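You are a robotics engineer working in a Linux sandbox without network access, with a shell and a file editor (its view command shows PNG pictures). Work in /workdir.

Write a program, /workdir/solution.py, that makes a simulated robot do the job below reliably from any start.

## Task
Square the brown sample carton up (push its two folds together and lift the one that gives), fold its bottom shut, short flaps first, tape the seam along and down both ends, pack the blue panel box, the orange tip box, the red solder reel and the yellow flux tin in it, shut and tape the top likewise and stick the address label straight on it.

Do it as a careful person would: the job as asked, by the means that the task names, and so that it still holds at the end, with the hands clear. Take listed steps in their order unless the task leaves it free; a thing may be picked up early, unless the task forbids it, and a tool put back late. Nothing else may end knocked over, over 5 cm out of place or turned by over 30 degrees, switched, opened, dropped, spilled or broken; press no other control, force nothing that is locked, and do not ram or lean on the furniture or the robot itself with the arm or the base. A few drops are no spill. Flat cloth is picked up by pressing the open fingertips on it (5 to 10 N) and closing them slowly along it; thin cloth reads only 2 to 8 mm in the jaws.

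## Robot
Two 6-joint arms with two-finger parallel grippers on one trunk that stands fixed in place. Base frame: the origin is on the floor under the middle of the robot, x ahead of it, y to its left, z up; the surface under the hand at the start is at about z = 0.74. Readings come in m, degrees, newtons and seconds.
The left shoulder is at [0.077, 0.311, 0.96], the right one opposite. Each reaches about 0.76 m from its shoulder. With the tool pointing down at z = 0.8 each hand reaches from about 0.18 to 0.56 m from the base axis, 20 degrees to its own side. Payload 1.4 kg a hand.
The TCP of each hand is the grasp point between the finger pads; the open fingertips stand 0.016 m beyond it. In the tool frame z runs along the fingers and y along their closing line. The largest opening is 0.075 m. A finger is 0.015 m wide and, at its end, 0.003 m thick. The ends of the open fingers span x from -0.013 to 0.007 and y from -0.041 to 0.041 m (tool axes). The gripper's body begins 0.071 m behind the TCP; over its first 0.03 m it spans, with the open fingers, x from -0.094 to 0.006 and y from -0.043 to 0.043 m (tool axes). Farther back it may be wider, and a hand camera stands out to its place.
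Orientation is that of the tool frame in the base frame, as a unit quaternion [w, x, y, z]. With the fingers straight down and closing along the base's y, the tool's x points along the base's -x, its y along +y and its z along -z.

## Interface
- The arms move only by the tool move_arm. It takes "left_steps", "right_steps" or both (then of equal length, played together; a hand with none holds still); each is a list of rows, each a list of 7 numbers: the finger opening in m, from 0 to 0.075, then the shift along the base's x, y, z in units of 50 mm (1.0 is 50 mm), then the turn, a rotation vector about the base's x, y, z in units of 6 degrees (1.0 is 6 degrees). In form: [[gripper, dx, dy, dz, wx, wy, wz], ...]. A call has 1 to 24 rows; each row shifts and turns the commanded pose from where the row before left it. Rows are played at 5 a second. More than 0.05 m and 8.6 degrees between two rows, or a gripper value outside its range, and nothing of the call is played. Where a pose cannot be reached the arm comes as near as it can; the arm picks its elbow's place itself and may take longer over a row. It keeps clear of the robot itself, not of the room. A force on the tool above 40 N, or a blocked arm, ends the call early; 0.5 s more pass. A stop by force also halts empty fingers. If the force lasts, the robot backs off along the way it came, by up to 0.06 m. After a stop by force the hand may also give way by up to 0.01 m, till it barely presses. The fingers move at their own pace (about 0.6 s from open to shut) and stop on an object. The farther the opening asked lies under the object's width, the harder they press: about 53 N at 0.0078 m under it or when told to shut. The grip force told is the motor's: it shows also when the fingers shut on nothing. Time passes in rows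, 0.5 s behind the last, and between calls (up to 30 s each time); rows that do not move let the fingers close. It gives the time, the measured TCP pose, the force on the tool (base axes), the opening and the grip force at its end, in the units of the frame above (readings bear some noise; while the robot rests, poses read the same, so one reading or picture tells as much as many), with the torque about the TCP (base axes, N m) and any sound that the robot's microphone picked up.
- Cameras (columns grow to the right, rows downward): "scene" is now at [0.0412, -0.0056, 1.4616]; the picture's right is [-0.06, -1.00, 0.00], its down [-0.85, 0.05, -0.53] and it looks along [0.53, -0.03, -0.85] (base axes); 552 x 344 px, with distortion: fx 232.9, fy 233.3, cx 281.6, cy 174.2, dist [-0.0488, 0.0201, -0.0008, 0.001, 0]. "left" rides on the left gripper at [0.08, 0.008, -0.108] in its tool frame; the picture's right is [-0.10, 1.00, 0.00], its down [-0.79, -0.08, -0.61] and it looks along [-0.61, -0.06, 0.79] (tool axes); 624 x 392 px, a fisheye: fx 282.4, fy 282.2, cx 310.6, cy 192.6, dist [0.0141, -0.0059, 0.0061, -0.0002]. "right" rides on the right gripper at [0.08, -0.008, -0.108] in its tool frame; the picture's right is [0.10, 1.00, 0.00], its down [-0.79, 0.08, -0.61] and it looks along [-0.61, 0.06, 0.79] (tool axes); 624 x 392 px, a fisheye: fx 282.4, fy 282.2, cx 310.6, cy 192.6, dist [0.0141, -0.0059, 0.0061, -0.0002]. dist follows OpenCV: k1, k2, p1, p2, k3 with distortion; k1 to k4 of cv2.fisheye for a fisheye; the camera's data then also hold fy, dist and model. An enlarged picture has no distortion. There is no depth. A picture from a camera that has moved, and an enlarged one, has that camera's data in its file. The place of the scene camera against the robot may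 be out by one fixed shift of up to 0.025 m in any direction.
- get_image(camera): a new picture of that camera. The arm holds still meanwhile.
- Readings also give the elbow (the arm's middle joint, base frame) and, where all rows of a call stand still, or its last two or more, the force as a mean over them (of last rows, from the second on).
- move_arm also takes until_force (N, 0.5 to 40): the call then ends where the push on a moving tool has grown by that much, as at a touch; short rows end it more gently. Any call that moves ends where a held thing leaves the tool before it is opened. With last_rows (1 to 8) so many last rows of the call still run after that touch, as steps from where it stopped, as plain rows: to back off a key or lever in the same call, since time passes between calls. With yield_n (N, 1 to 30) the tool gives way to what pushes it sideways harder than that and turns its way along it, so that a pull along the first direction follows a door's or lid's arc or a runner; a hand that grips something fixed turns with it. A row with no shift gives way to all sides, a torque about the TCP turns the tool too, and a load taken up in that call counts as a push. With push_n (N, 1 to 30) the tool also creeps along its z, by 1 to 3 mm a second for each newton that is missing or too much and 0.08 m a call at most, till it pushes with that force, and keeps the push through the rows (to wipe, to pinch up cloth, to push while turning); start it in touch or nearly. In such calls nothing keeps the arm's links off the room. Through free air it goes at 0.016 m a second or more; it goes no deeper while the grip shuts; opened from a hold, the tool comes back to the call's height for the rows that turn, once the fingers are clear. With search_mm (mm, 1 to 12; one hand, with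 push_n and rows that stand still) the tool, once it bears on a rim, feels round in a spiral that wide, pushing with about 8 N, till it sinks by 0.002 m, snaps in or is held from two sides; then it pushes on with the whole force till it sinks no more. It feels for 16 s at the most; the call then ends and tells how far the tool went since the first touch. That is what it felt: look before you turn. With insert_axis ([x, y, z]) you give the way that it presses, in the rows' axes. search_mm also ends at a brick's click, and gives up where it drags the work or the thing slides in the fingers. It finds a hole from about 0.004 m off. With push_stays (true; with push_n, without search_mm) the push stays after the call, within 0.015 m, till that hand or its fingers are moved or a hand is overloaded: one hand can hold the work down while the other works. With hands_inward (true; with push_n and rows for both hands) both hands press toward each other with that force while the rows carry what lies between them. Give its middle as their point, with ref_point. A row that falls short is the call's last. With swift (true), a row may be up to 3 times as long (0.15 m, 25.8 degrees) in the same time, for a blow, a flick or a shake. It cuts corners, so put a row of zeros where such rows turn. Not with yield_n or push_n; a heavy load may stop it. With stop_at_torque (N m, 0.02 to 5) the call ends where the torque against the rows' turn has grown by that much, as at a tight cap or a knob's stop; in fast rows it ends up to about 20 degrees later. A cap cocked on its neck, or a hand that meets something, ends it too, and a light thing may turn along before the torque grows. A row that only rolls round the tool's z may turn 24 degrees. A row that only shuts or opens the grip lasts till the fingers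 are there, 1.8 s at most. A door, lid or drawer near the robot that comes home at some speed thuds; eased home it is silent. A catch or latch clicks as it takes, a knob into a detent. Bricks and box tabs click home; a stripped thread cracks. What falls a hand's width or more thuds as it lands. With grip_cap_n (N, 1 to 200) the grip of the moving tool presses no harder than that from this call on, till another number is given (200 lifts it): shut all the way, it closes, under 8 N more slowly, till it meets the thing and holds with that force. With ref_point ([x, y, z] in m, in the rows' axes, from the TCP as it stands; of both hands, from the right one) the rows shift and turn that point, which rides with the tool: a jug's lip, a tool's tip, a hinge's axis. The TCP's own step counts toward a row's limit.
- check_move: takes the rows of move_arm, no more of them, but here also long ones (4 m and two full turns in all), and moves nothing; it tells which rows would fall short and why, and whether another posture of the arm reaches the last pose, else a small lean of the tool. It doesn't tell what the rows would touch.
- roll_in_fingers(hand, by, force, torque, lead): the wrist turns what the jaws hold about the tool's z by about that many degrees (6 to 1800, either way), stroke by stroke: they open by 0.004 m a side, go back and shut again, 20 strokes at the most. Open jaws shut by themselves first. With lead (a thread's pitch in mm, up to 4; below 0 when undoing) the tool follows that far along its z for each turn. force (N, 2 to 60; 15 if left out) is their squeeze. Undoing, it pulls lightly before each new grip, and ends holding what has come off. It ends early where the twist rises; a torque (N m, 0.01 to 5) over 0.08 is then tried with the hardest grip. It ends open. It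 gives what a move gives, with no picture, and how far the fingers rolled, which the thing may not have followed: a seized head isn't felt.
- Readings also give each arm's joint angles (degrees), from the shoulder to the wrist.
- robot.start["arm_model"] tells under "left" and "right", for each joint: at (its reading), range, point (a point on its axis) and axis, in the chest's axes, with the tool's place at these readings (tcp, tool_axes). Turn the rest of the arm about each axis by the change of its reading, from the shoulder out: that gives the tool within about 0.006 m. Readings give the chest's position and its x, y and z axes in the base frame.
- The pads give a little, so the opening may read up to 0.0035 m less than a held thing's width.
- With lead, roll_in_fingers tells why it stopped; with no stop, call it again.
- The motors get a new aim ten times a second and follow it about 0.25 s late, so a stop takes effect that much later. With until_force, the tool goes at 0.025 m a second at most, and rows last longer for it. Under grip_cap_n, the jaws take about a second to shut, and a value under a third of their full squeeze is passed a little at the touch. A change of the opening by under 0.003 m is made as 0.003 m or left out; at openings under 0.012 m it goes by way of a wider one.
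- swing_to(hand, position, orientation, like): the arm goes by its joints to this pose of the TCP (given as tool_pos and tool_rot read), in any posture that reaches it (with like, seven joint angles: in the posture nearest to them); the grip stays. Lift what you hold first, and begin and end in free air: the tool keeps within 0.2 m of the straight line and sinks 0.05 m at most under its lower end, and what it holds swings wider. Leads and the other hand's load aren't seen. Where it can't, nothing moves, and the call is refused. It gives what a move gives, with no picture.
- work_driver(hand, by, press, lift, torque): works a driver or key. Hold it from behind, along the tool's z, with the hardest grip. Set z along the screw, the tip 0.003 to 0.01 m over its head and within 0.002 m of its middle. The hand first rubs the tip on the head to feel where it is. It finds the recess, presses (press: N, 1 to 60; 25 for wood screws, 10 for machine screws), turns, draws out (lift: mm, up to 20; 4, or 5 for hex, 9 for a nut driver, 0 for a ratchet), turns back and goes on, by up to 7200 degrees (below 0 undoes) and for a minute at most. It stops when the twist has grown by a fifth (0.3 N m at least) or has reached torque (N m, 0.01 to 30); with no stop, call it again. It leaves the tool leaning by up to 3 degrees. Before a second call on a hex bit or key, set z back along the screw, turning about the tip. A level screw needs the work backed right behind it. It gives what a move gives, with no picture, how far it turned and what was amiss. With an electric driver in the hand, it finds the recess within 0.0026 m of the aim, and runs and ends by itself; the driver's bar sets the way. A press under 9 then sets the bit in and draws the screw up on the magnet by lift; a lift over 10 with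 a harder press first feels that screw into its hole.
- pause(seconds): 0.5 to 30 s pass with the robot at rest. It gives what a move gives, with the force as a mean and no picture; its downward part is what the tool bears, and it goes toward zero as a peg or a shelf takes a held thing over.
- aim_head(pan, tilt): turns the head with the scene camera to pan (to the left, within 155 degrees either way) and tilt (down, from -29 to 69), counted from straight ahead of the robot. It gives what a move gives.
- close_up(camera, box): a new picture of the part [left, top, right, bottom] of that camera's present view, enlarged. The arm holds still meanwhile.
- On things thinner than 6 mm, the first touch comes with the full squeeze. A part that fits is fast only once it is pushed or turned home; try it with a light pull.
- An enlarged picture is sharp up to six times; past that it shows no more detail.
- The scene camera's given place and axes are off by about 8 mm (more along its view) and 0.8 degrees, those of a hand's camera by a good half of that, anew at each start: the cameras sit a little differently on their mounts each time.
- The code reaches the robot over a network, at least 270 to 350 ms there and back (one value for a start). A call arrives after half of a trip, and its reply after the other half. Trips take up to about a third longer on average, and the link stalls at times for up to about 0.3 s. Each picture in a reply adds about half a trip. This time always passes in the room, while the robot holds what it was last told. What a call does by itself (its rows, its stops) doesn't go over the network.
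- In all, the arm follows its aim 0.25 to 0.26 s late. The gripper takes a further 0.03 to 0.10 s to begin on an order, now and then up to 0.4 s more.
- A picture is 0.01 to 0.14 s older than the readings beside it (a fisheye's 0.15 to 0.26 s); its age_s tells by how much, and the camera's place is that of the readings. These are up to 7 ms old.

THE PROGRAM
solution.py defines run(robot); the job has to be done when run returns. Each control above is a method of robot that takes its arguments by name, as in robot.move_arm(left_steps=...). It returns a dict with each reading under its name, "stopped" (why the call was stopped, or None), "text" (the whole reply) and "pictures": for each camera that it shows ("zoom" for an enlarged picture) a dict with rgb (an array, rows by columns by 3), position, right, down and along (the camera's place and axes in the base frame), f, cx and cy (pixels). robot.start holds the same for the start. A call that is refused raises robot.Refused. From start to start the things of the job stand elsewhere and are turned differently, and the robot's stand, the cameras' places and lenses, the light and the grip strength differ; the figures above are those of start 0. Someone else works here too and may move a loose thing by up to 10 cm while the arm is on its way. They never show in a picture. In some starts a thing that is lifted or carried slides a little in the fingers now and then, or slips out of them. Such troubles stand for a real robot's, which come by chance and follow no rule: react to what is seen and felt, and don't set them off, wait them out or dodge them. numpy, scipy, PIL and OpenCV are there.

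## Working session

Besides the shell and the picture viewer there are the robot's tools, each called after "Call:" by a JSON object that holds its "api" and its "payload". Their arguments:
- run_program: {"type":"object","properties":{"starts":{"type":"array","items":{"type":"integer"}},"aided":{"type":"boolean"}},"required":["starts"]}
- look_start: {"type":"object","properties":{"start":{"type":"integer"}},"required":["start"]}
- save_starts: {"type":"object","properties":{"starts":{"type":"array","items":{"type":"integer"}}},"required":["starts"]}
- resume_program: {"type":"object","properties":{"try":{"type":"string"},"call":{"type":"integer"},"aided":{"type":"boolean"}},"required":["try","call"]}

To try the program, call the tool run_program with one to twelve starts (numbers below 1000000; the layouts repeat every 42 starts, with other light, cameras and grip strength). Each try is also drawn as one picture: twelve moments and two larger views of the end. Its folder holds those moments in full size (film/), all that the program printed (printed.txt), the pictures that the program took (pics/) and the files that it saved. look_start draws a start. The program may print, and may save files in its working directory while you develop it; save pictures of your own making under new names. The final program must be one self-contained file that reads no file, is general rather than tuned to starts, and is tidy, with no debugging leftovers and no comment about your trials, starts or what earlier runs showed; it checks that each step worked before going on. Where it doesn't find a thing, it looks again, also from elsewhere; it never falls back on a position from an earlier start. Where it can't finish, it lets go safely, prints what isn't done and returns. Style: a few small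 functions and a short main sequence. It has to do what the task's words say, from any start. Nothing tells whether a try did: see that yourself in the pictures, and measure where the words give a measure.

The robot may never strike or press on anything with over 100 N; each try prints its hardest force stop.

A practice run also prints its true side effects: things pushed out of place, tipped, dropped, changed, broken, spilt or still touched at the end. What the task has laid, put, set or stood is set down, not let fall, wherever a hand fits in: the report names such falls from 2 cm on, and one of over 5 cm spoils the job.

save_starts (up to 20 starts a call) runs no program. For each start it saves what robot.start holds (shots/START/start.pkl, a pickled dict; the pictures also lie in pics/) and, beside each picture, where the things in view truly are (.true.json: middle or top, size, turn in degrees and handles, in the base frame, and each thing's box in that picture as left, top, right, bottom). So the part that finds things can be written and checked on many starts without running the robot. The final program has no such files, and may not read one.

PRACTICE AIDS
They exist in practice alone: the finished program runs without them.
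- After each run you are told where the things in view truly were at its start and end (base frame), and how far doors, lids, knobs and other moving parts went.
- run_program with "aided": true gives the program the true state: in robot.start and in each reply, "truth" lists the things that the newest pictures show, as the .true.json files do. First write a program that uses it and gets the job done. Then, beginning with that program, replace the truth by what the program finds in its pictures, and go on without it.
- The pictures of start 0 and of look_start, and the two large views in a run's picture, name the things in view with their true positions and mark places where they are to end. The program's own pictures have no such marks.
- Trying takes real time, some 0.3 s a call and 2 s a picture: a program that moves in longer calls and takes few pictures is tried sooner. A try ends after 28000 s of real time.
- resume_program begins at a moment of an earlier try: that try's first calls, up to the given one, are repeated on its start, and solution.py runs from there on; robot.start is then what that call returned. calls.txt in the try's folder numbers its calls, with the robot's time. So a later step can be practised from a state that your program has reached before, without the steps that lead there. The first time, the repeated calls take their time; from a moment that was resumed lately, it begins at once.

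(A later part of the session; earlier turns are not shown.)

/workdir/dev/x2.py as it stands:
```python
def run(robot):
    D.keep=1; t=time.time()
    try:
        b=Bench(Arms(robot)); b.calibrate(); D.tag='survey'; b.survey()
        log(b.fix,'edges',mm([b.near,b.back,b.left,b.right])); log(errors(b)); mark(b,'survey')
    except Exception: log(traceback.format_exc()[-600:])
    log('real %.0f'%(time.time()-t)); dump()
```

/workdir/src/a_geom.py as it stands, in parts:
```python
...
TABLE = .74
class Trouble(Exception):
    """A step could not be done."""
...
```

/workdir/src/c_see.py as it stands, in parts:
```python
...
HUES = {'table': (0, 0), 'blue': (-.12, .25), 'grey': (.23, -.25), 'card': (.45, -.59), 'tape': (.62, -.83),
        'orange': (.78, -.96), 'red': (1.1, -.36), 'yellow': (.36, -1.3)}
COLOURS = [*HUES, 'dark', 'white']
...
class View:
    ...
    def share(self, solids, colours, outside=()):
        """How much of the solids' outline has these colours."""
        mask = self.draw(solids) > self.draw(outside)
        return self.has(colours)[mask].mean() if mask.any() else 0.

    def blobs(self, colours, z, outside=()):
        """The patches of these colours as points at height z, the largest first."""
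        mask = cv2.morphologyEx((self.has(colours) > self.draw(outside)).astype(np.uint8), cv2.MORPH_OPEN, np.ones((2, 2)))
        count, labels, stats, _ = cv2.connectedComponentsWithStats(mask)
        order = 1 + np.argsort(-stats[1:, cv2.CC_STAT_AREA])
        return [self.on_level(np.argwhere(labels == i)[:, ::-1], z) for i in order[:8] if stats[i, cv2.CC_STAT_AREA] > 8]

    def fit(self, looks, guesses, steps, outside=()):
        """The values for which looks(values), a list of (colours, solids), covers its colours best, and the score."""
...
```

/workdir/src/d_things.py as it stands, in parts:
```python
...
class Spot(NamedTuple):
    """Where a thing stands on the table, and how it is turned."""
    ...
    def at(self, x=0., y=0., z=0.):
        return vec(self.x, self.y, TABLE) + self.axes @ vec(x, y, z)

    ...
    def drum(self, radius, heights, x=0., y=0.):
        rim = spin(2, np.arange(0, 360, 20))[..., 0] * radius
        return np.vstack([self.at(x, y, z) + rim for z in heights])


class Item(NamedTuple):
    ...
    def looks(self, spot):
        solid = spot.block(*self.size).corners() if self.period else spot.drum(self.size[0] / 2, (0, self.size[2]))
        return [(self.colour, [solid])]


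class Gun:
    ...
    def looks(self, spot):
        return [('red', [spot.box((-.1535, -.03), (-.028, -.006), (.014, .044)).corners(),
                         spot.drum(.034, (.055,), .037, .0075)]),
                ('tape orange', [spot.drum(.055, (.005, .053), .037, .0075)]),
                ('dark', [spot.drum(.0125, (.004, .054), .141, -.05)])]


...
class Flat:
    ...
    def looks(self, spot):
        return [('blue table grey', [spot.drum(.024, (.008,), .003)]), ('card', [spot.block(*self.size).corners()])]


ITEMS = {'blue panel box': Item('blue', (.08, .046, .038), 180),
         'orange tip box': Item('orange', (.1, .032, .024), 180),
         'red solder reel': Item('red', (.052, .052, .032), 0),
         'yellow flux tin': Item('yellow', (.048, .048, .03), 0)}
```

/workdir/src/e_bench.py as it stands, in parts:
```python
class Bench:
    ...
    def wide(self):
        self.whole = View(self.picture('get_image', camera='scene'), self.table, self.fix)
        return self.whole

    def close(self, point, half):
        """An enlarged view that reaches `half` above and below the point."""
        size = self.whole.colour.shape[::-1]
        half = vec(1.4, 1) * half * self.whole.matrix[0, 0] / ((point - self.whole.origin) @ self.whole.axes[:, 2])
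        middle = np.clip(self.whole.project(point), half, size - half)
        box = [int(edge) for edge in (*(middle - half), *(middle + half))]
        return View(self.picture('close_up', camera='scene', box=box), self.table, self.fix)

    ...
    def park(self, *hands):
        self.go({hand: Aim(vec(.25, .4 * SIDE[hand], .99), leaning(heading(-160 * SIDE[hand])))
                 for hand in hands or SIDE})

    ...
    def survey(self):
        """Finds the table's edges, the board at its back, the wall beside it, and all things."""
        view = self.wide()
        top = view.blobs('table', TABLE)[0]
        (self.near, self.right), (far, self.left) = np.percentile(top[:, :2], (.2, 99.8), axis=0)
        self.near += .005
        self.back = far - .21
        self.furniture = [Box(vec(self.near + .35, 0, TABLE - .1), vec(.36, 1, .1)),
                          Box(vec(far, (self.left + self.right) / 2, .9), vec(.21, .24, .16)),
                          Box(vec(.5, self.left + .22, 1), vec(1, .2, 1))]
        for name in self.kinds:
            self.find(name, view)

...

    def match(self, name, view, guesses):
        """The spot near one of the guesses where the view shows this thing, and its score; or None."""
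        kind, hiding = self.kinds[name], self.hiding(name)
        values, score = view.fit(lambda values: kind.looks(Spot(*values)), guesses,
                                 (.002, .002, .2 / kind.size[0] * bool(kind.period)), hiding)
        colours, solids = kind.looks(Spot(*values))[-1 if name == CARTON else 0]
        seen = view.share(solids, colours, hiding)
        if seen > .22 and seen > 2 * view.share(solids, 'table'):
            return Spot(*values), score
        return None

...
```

View /workdir/view/a.png

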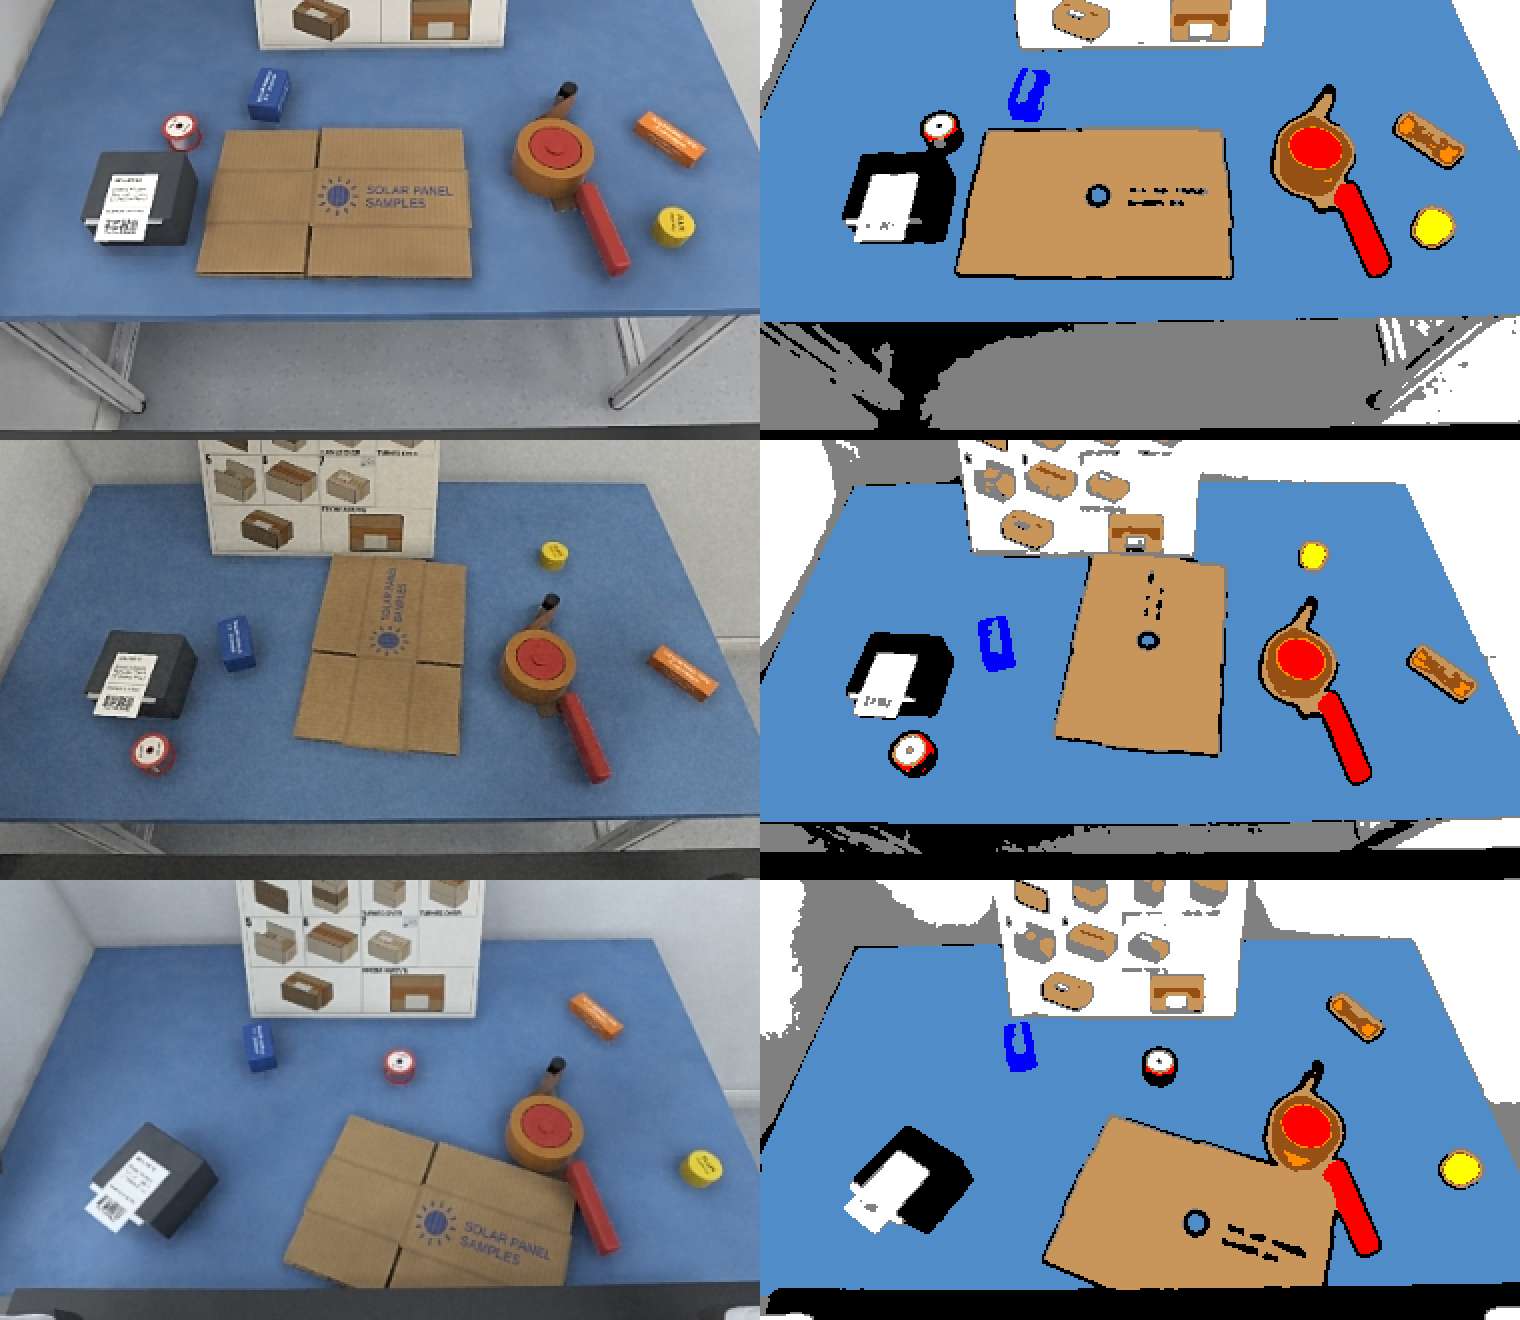

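```bash
cd /workdir && python3 - <<'E'
s=open('src/c_see.py').read()
s=s.replace("""'orange': (.78, -.96), 'red': (1.1, -.36), 'yellow': (.36, -1.3)}""","""'orange': (.78, -.96), 'red': (1.1, -.36), 'pink': (.6, -.22), 'yellow': (.36, -1.3)}""")
open('src/c_see.py','w').write(s)
s=open('src/d_things.py').read()
s=s.replace("Item('orange',","Item('orange tape',").replace("Item('red',","Item('red pink',").replace("[('blue table grey', [spot.drum(.024","[('blue table dark', [spot.drum(.024")
open('src/d_things.py','w').write(s)
s=open('src/e_bench.py').read()
a=s.index('    def match(')
s=s[:a]+'''    def patches(self, name, view):
        """The places on the table where the view shows the thing's colour."""
        kind = self.kinds[name]
        middles = [np.median(patch, 0) for patch in view.blobs(kind.colour, TABLE + .7 * kind.size[2], self.hiding(name))]
        return [Spot(x, y, 0) for x, y, _ in middles if self.near < x < self.back + .1 and self.right < y < self.left][:4]

    def match(self, name, view, guesses):
        """The spot near one of the guesses where the view shows this thing, or None."""
        kind, hiding = self.kinds[name], self.hiding(name)
        values, _ = view.fit(lambda values: kind.looks(Spot(*values)), guesses,
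                             (.002, .002, .2 / kind.size[0] * bool(kind.period)), hiding)
        shares = [[view.share(solids, colours, hiding) for colours in (own, 'table')]
                  for own, solids in kind.looks(Spot(*values)) if kind.colour in own]
        return Spot(*values) if all(own > .2 and own > 2 * table for own, table in shares) else None

    def search(self, name, view):
        """Where the thing is in this view, however it is turned, or None."""
        guesses = [Spot(x, y, yaw) for x, y, _ in self.patches(name, view)
                   for yaw in range(-180, self.kinds[name].period - 179, 15)]
        return self.match(name, view, guesses) if guesses else None

    def close_on(self, name, spot):
        size = self.kinds[name].size
        return self.close(spot.at(z=size[2] / 2), .06 + .45 * max(size))

    def sightings(self, name):
        """Tries where the thing was, then all over the table, then again with the arms out of the way."""
        if name in self.spots:
            yield self.match(name, self.close_on(name, self.spots[name]), [self.spots[name]])
            self.wide()
        for _ in range(2):
            for place in self.patches(name, self.whole):
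                yield self.search(name, self.close_on(name, place))
            self.park()
            self.wide()

    def find(self, name):
        spot = next(filter(None, self.sightings(name)), None)
        if spot is None:
            raise Trouble('the %s is nowhere to be seen' % name)
        self.spots[name] = spot
        return spot
'''
s=s.replace("self.find(name, view)","self.find(name)").replace("""        view = self.wide()
        top = view.blobs""","""        top = self.wide().blobs""")
open('src/e_bench.py','w').write(s)
E
dev/mk dev/dbg.py dev/x2.py
```

```text
12:12:40
```

Call:
{"api": "run_program", "payload": {"starts": [1,6,13], "aided": true}}

```text
start 1: the program ran to its end; ended at 52 s after 30 calls; force stops 0; side effects: none; picture: runs/046_start1/film.png
truly, at the start (base frame, m): blue panel box middle [0.692, 0.183, 0.759], turned -10.0 degrees; brown sample carton inside top [0.463, 0.144, 0.818], turned -92.0 degrees; orange tip box middle [0.599, -0.431, 0.752], turned -138.0 degrees; red solder reel middle [0.619, 0.311, 0.756], turned 157.0 degrees; yellow flux tin middle [0.443, -0.392, 0.755], turned 170.0 degrees; address label middle [0.448, 0.335, 0.815], turned -90.0 degrees; brown sample carton back bottom flap middle [0.414, -0.005, 0.751], turned to 0.0 degrees (shut 90.0, open 0.0); brown sample carton back wall middle [0.501, -0.007, 0.751], turned to 178.0 degrees (shut 90.0, open 0.0); brown sample carton front bottom flap middle [0.419, 0.145, 0.742], turned to 0.0 degrees (shut 90.0, open 0.0); brown sample carton left bottom flap middle [0.424, 0.18, 0.748], turned to 0.0 degrees (shut 90.0, open 0.0); label feeder middle [0.481, 0.335, 0.777], turned -90.0 degrees; brown sample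 carton back top flap middle [0.587, -0.01, 0.751], turned to 0.0 degrees (shut 90.0, open 0.0); red tape gun middle [0.519, -0.256, 0.769], turned 10.0 degrees; brown sample carton left wall middle [0.506, 0.178, 0.748], turned to 2.0 degrees (shut 90.0, open 0.0); brown sample carton front top flap middle [0.592, 0.14, 0.742], turned to 0.0 degrees (shut 90.0, open 0.0)
truly, at the end (base frame, m): blue panel box middle [0.692, 0.183, 0.759], turned -10.0 degrees; brown sample carton inside top [0.463, 0.144, 0.818], turned -92.0 degrees; orange tip box middle [0.599, -0.431, 0.752], turned -138.0 degrees; red solder reel middle [0.619, 0.311, 0.756], turned 157.0 degrees; yellow flux tin middle [0.443, -0.392, 0.755], turned 170.0 degrees; address label middle [0.448, 0.335, 0.815], turned -90.0 degrees; label feeder middle [0.481, 0.335, 0.777], turned -90.0 degrees; brown sample carton left bottom flap middle [0.424, 0.18, 0.748], turned to 0.0 degrees (shut 90.0, open 0.0); brown sample carton front bottom flap middle [0.419, 0.145, 0.742], turned to 0.0 degrees (shut 90.0, open 0.0); red tape gun middle [0.519, -0.256, 0.769], turned 10.0 degrees; brown sample carton left wall middle [0.506, 0.178, 0.748], turned to 2.0 degrees (shut 90.0, open 0.0)
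truly, parts that move: brown sample carton back bottom flap turns from 90 (shut) to 0 (open) degrees: 0 at the start, 0 to 0 on the way, 0 at the end; brown sample carton back wall turns from 90 (shut) to 0 (open) degrees: 178 at the start, 178 to 178 on the way, 178 at the end; brown sample carton front bottom flap turns from 90 (shut) to 0 (open) degrees: 0 at the start, 0 to 0 on the way, 0 at the end; brown sample carton left bottom flap turns from 90 (shut) to 0 (open) degrees: 0 at the start, 0 to 0 on the way, 0 at the end; brown sample carton back top flap turns from 90 (shut) to 0 (open) degrees: 0 at the start, 0 to 0 on the way, 0 at the end; brown sample carton left wall turns from 90 (shut) to 0 (open) degrees: 2 at the start, 2 to 2 on the way, 2 at the end; brown sample carton front top flap turns from 90 (shut) to 0 (open) degrees: 0 at the start, 0 to 0 on the way, 0 at the end; brown sample carton left top flap turns from 90 (shut) to 0 (open) degrees: 0 at the start, 0 to 0 on the way, 0 at the end

start 6: the program ran to its end; ended at 47 s after 30 calls; force stops 0; side effects: none; picture: runs/046_start6/film.png
truly, at the start (base frame, m): blue panel box middle [0.586, 0.222, 0.759], turned -166.0 degrees; brown sample carton inside top [0.259, 0.016, 0.82], turned -111.0 degrees; orange tip box middle [0.651, -0.388, 0.752], turned -147.0 degrees; red solder reel middle [0.541, -0.024, 0.756], turned -112.0 degrees; yellow flux tin middle [0.345, -0.474, 0.755], turned -161.0 degrees; address label middle [0.299, 0.355, 0.815], turned -122.0 degrees; brown sample carton left bottom flap middle [0.234, 0.064, 0.75], turned to 0.0 degrees (shut 90.0, open 0.0); brown sample carton left wall middle [0.311, 0.035, 0.751], turned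 to 2.0 degrees (shut 90.0, open 0.0); brown sample carton front bottom flap middle [0.218, 0.033, 0.743], turned to 0.0 degrees (shut 90.0, open 0.0); brown sample carton left top flap middle [0.388, 0.005, 0.752], turned to 0.0 degrees (shut 90.0, open 0.0); brown sample carton front top flap middle [0.379, -0.029, 0.745], turned to 0.0 degrees (shut 90.0, open 0.0); red tape gun middle [0.369, -0.256, 0.769], turned 10.0 degrees; brown sample carton back bottom flap middle [0.164, -0.107, 0.75], turned to 0.0 degrees (shut 90.0, open 0.0); brown sample carton back wall middle [0.245, -0.138, 0.751], turned to 178.0 degrees (shut 90.0, open 0.0); label feeder middle [0.327, 0.338, 0.777], turned -122.0 degrees; brown sample carton back top flap middle [0.326, -0.169, 0.751], turned to 0.1 degrees (shut 90.0, open 0.0)
truly, at the end (base frame, m): blue panel box middle [0.586, 0.222, 0.759], turned -166.0 degrees; brown sample carton inside top [0.259, 0.016, 0.82], turned -111.0 degrees; orange tip box middle [0.651, -0.388, 0.752], turned -147.0 degrees; red solder reel middle [0.541, -0.024, 0.756], turned -112.0 degrees; yellow flux tin middle [0.345, -0.474, 0.755], turned -161.0 degrees; address label middle [0.299, 0.355, 0.815], turned -122.0 degrees; label feeder middle [0.327, 0.338, 0.777], turned -122.0 degrees; red tape gun middle [0.369, -0.256, 0.769], turned 10.0 degrees; brown sample carton right top flap middle [0.309, -0.2, 0.745], turned to 0.3 degrees (shut 90.0, open 0.0); brown sample carton right wall middle [0.232, -0.171, 0.744], turned to 2.0 degrees (shut 90.0, open 0.0); brown sample carton back top flap middle [0.326, -0.169, 0.751], turned to 0.1 degrees (shut 90.0, open 0.0); brown sample carton back wall middle [0.245, -0.138, 0.751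], turned to 178.0 degrees (shut 90.0, open 0.0); brown sample carton back bottom flap middle [0.164, -0.107, 0.75], turned to 0.0 degrees (shut 90.0, open 0.0); brown sample carton left bottom flap middle [0.234, 0.064, 0.75], turned to 0.0 degrees (shut 90.0, open 0.0)
truly, parts that move: brown sample carton left bottom flap turns from 90 (shut) to 0 (open) degrees: 0 at the start, 0 to 0 on the way, 0 at the end; brown sample carton left wall turns from 90 (shut) to 0 (open) degrees: 2 at the start, 2 to 2 on the way, 2 at the end; brown sample carton front bottom flap turns from 90 (shut) to 0 (open) degrees: 0 at the start, 0 to 0 on the way, 0 at the end; brown sample carton left top flap turns from 90 (shut) to 0 (open) degrees: 0 at the start, 0 to 0 on the way, 0 at the end; brown sample carton front top flap turns from 90 (shut) to 0 (open) degrees: 0 at the start, 0 to 0 on the way, 0 at the end; brown sample carton back bottom flap turns from 90 (shut) to 0 (open) degrees: 0 at the start, 0 to 0 on the way, 0 at the end; brown sample carton back wall turns from 90 (shut) to 0 (open) degrees: 178 at the start, 178 to 178 on the way, 178 at the end; brown sample carton back top flap turns from 90 (shut) to 0 (open) degrees: 0.1 at the start, 0.1 to 0.1 on the way, 0.1 at the end

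start 13: the program ran to its end; ended at 50 s after 30 calls; force stops 0; side effects: none; picture: runs/046_start13/film.png
truly, at the start (base frame, m): brown sample carton middle [0.44, 0.001, 0.742], turned -7.0 degrees; blue panel box middle [0.506, 0.24, 0.759], turned -164.0 degrees; brown sample carton inside top [0.435, -0.041, 0.818], turned -7.0 degrees; orange tip box middle [0.449, -0.481, 0.752], turned -138.0 degrees; red solder reel middle [0.318, 0.333, 0.756], turned 10.0 degrees; yellow flux tin middle [0.699, -0.32, 0.755], turned -163.0 degrees; address label middle [0.401, 0.372, 0.815], turned -94.0 degrees; brown sample carton left top flap middle [0.416, 0.087, 0.748], turned to 0.0 degrees (shut 90.0, open 0.0); brown sample carton left wall middle [0.406, 0.005, 0.748], turned to 2.0 degrees (shut 90.0, open 0.0); brown sample carton front top flap middle [0.451, 0.086, 0.742], turned to 0.0 degrees (shut 90.0, open 0.0); brown sample carton left bottom flap middle [0.395, -0.077, 0.748], turned to 0.0 degrees (shut 90.0, open 0.0); brown sample carton front bottom flap middle [0.43, -0.085, 0.742], turned to 0.1 degrees (shut 90.0, open 0.0); red tape gun middle [0.419, -0.256, 0.769], turned 10.0 degrees; label feeder middle [0.434, 0.369, 0.777], turned -94.0 degrees; brown sample carton back top flap middle [0.6, 0.068, 0.751], turned to 0.0 degrees (shut 90.0, open 0.0); brown sample carton back wall middle [0.589, -0.018, 0.751], turned to 178.0 degrees (shut 90.0, open 0.0)
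truly, at the end (base frame, m): brown sample carton middle [0.44, 0.001, 0.742], turned -7.0 degrees; blue panel box middle [0.506, 0.24, 0.759], turned -164.0 degrees; brown sample carton inside top [0.435, -0.041, 0.818], turned -7.0 degrees; orange tip box middle [0.449, -0.481, 0.752], turned -138.0 degrees; red solder reel middle [0.318, 0.333, 0.756], turned 10.0 degrees; yellow flux tin middle [0.699, -0.32, 0.755], turned -163.0 degrees; address label middle [0.401, 0.372, 0.815], turned -94.0 degrees; label feeder middle [0.434, 0.369, 0.777], turned -94.0 degrees; red tape gun middle [0.419, -0.256, 0.769], turned 10.0 degrees; brown sample carton left top flap middle [0.416, 0.087, 0.748], turned to 0.0 degrees (shut 90.0, open 0.0); brown sample carton left bottom flap middle [0.395, -0.077, 0.748], turned to 0.0 degrees (shut 90.0, open 0.0); brown sample carton front bottom flap middle [0.43, -0.085, 0.742], turned to 0.1 degrees (shut 90.0, open 0.0)
truly, parts that move: brown sample carton left top flap turns from 90 (shut) to 0 (open) degrees: 0 at the start, 0 to 0 on the way, 0 at the end; brown sample carton left wall turns from 90 (shut) to 0 (open) degrees: 2 at the start, 2 to 2 on the way, 2 at the end; brown sample carton front top flap turns from 90 (shut) to 0 (open) degrees: 0 at the start, 0 to 0 on the way, 0 at the end; brown sample carton left bottom flap turns from 90 (shut) to 0 (open) degrees: 0 at the start, 0 to 0 on the way, 0 at the end; brown sample carton front bottom flap turns from 90 (shut) to 0 (open) degrees: 0.1 at the start, 0.1 to 0.1 on the way, 0.1 at the end; brown sample carton back top flap turns from 90 (shut) to 0 (open) degrees: 0 at the start, 0 to 0 on the way, 0 at the end; brown sample carton back wall turns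 from 90 (shut) to 0 (open) degrees: 178 at the start, 178 to 178 on the way, 178 at the end; brown sample carton back bottom flap turns from 90 (shut) to 0 (open) degrees: 0 at the start, 0 to 0 on the way, 0 at the end
```

```bash
cd /workdir && tail -n 20 runs/046_*/log.txt
```

```text
==> runs/046_start1/log.txt <==
[-0.0121  0.007  -0.0041 -0.0017  0.0151 -0.008 ] edges [ 324  811  611 -576]
carton 2,-3,1 | gun 3,0,0 | feeder -1,-3,0 | box -1,-2,1 | box 2,-3,0 | reel -3,-3,0 | tin 2,-3,0
== survey  call 30  t=47
real 48

==> runs/046_start13/log.txt <==
[ 0.003   0.0027 -0.0086  0.0009  0.0072 -0.0065] edges [ 227  707  621 -569]
carton 2,0,-179 | gun -1,2,0 | feeder -2,3,0 | box -2,2,0 | box -2,2,0 | reel -2,1,0 | tin -2,1,0
== survey  call 30  t=45
real 43

==> runs/046_start6/log.txt <==
[-0.0033  0.0036  0.003   0.0066  0.0059 -0.009 ] edges [ 182  651  613 -573]
carton 3,-2,2 | gun 70,8,146 | feeder -3,-1,0 | box -4,-1,2 | box -4,0,0 | reel -250,-263,0 | tin -2,-1,0
== survey  call 30  t=44
real 44
```

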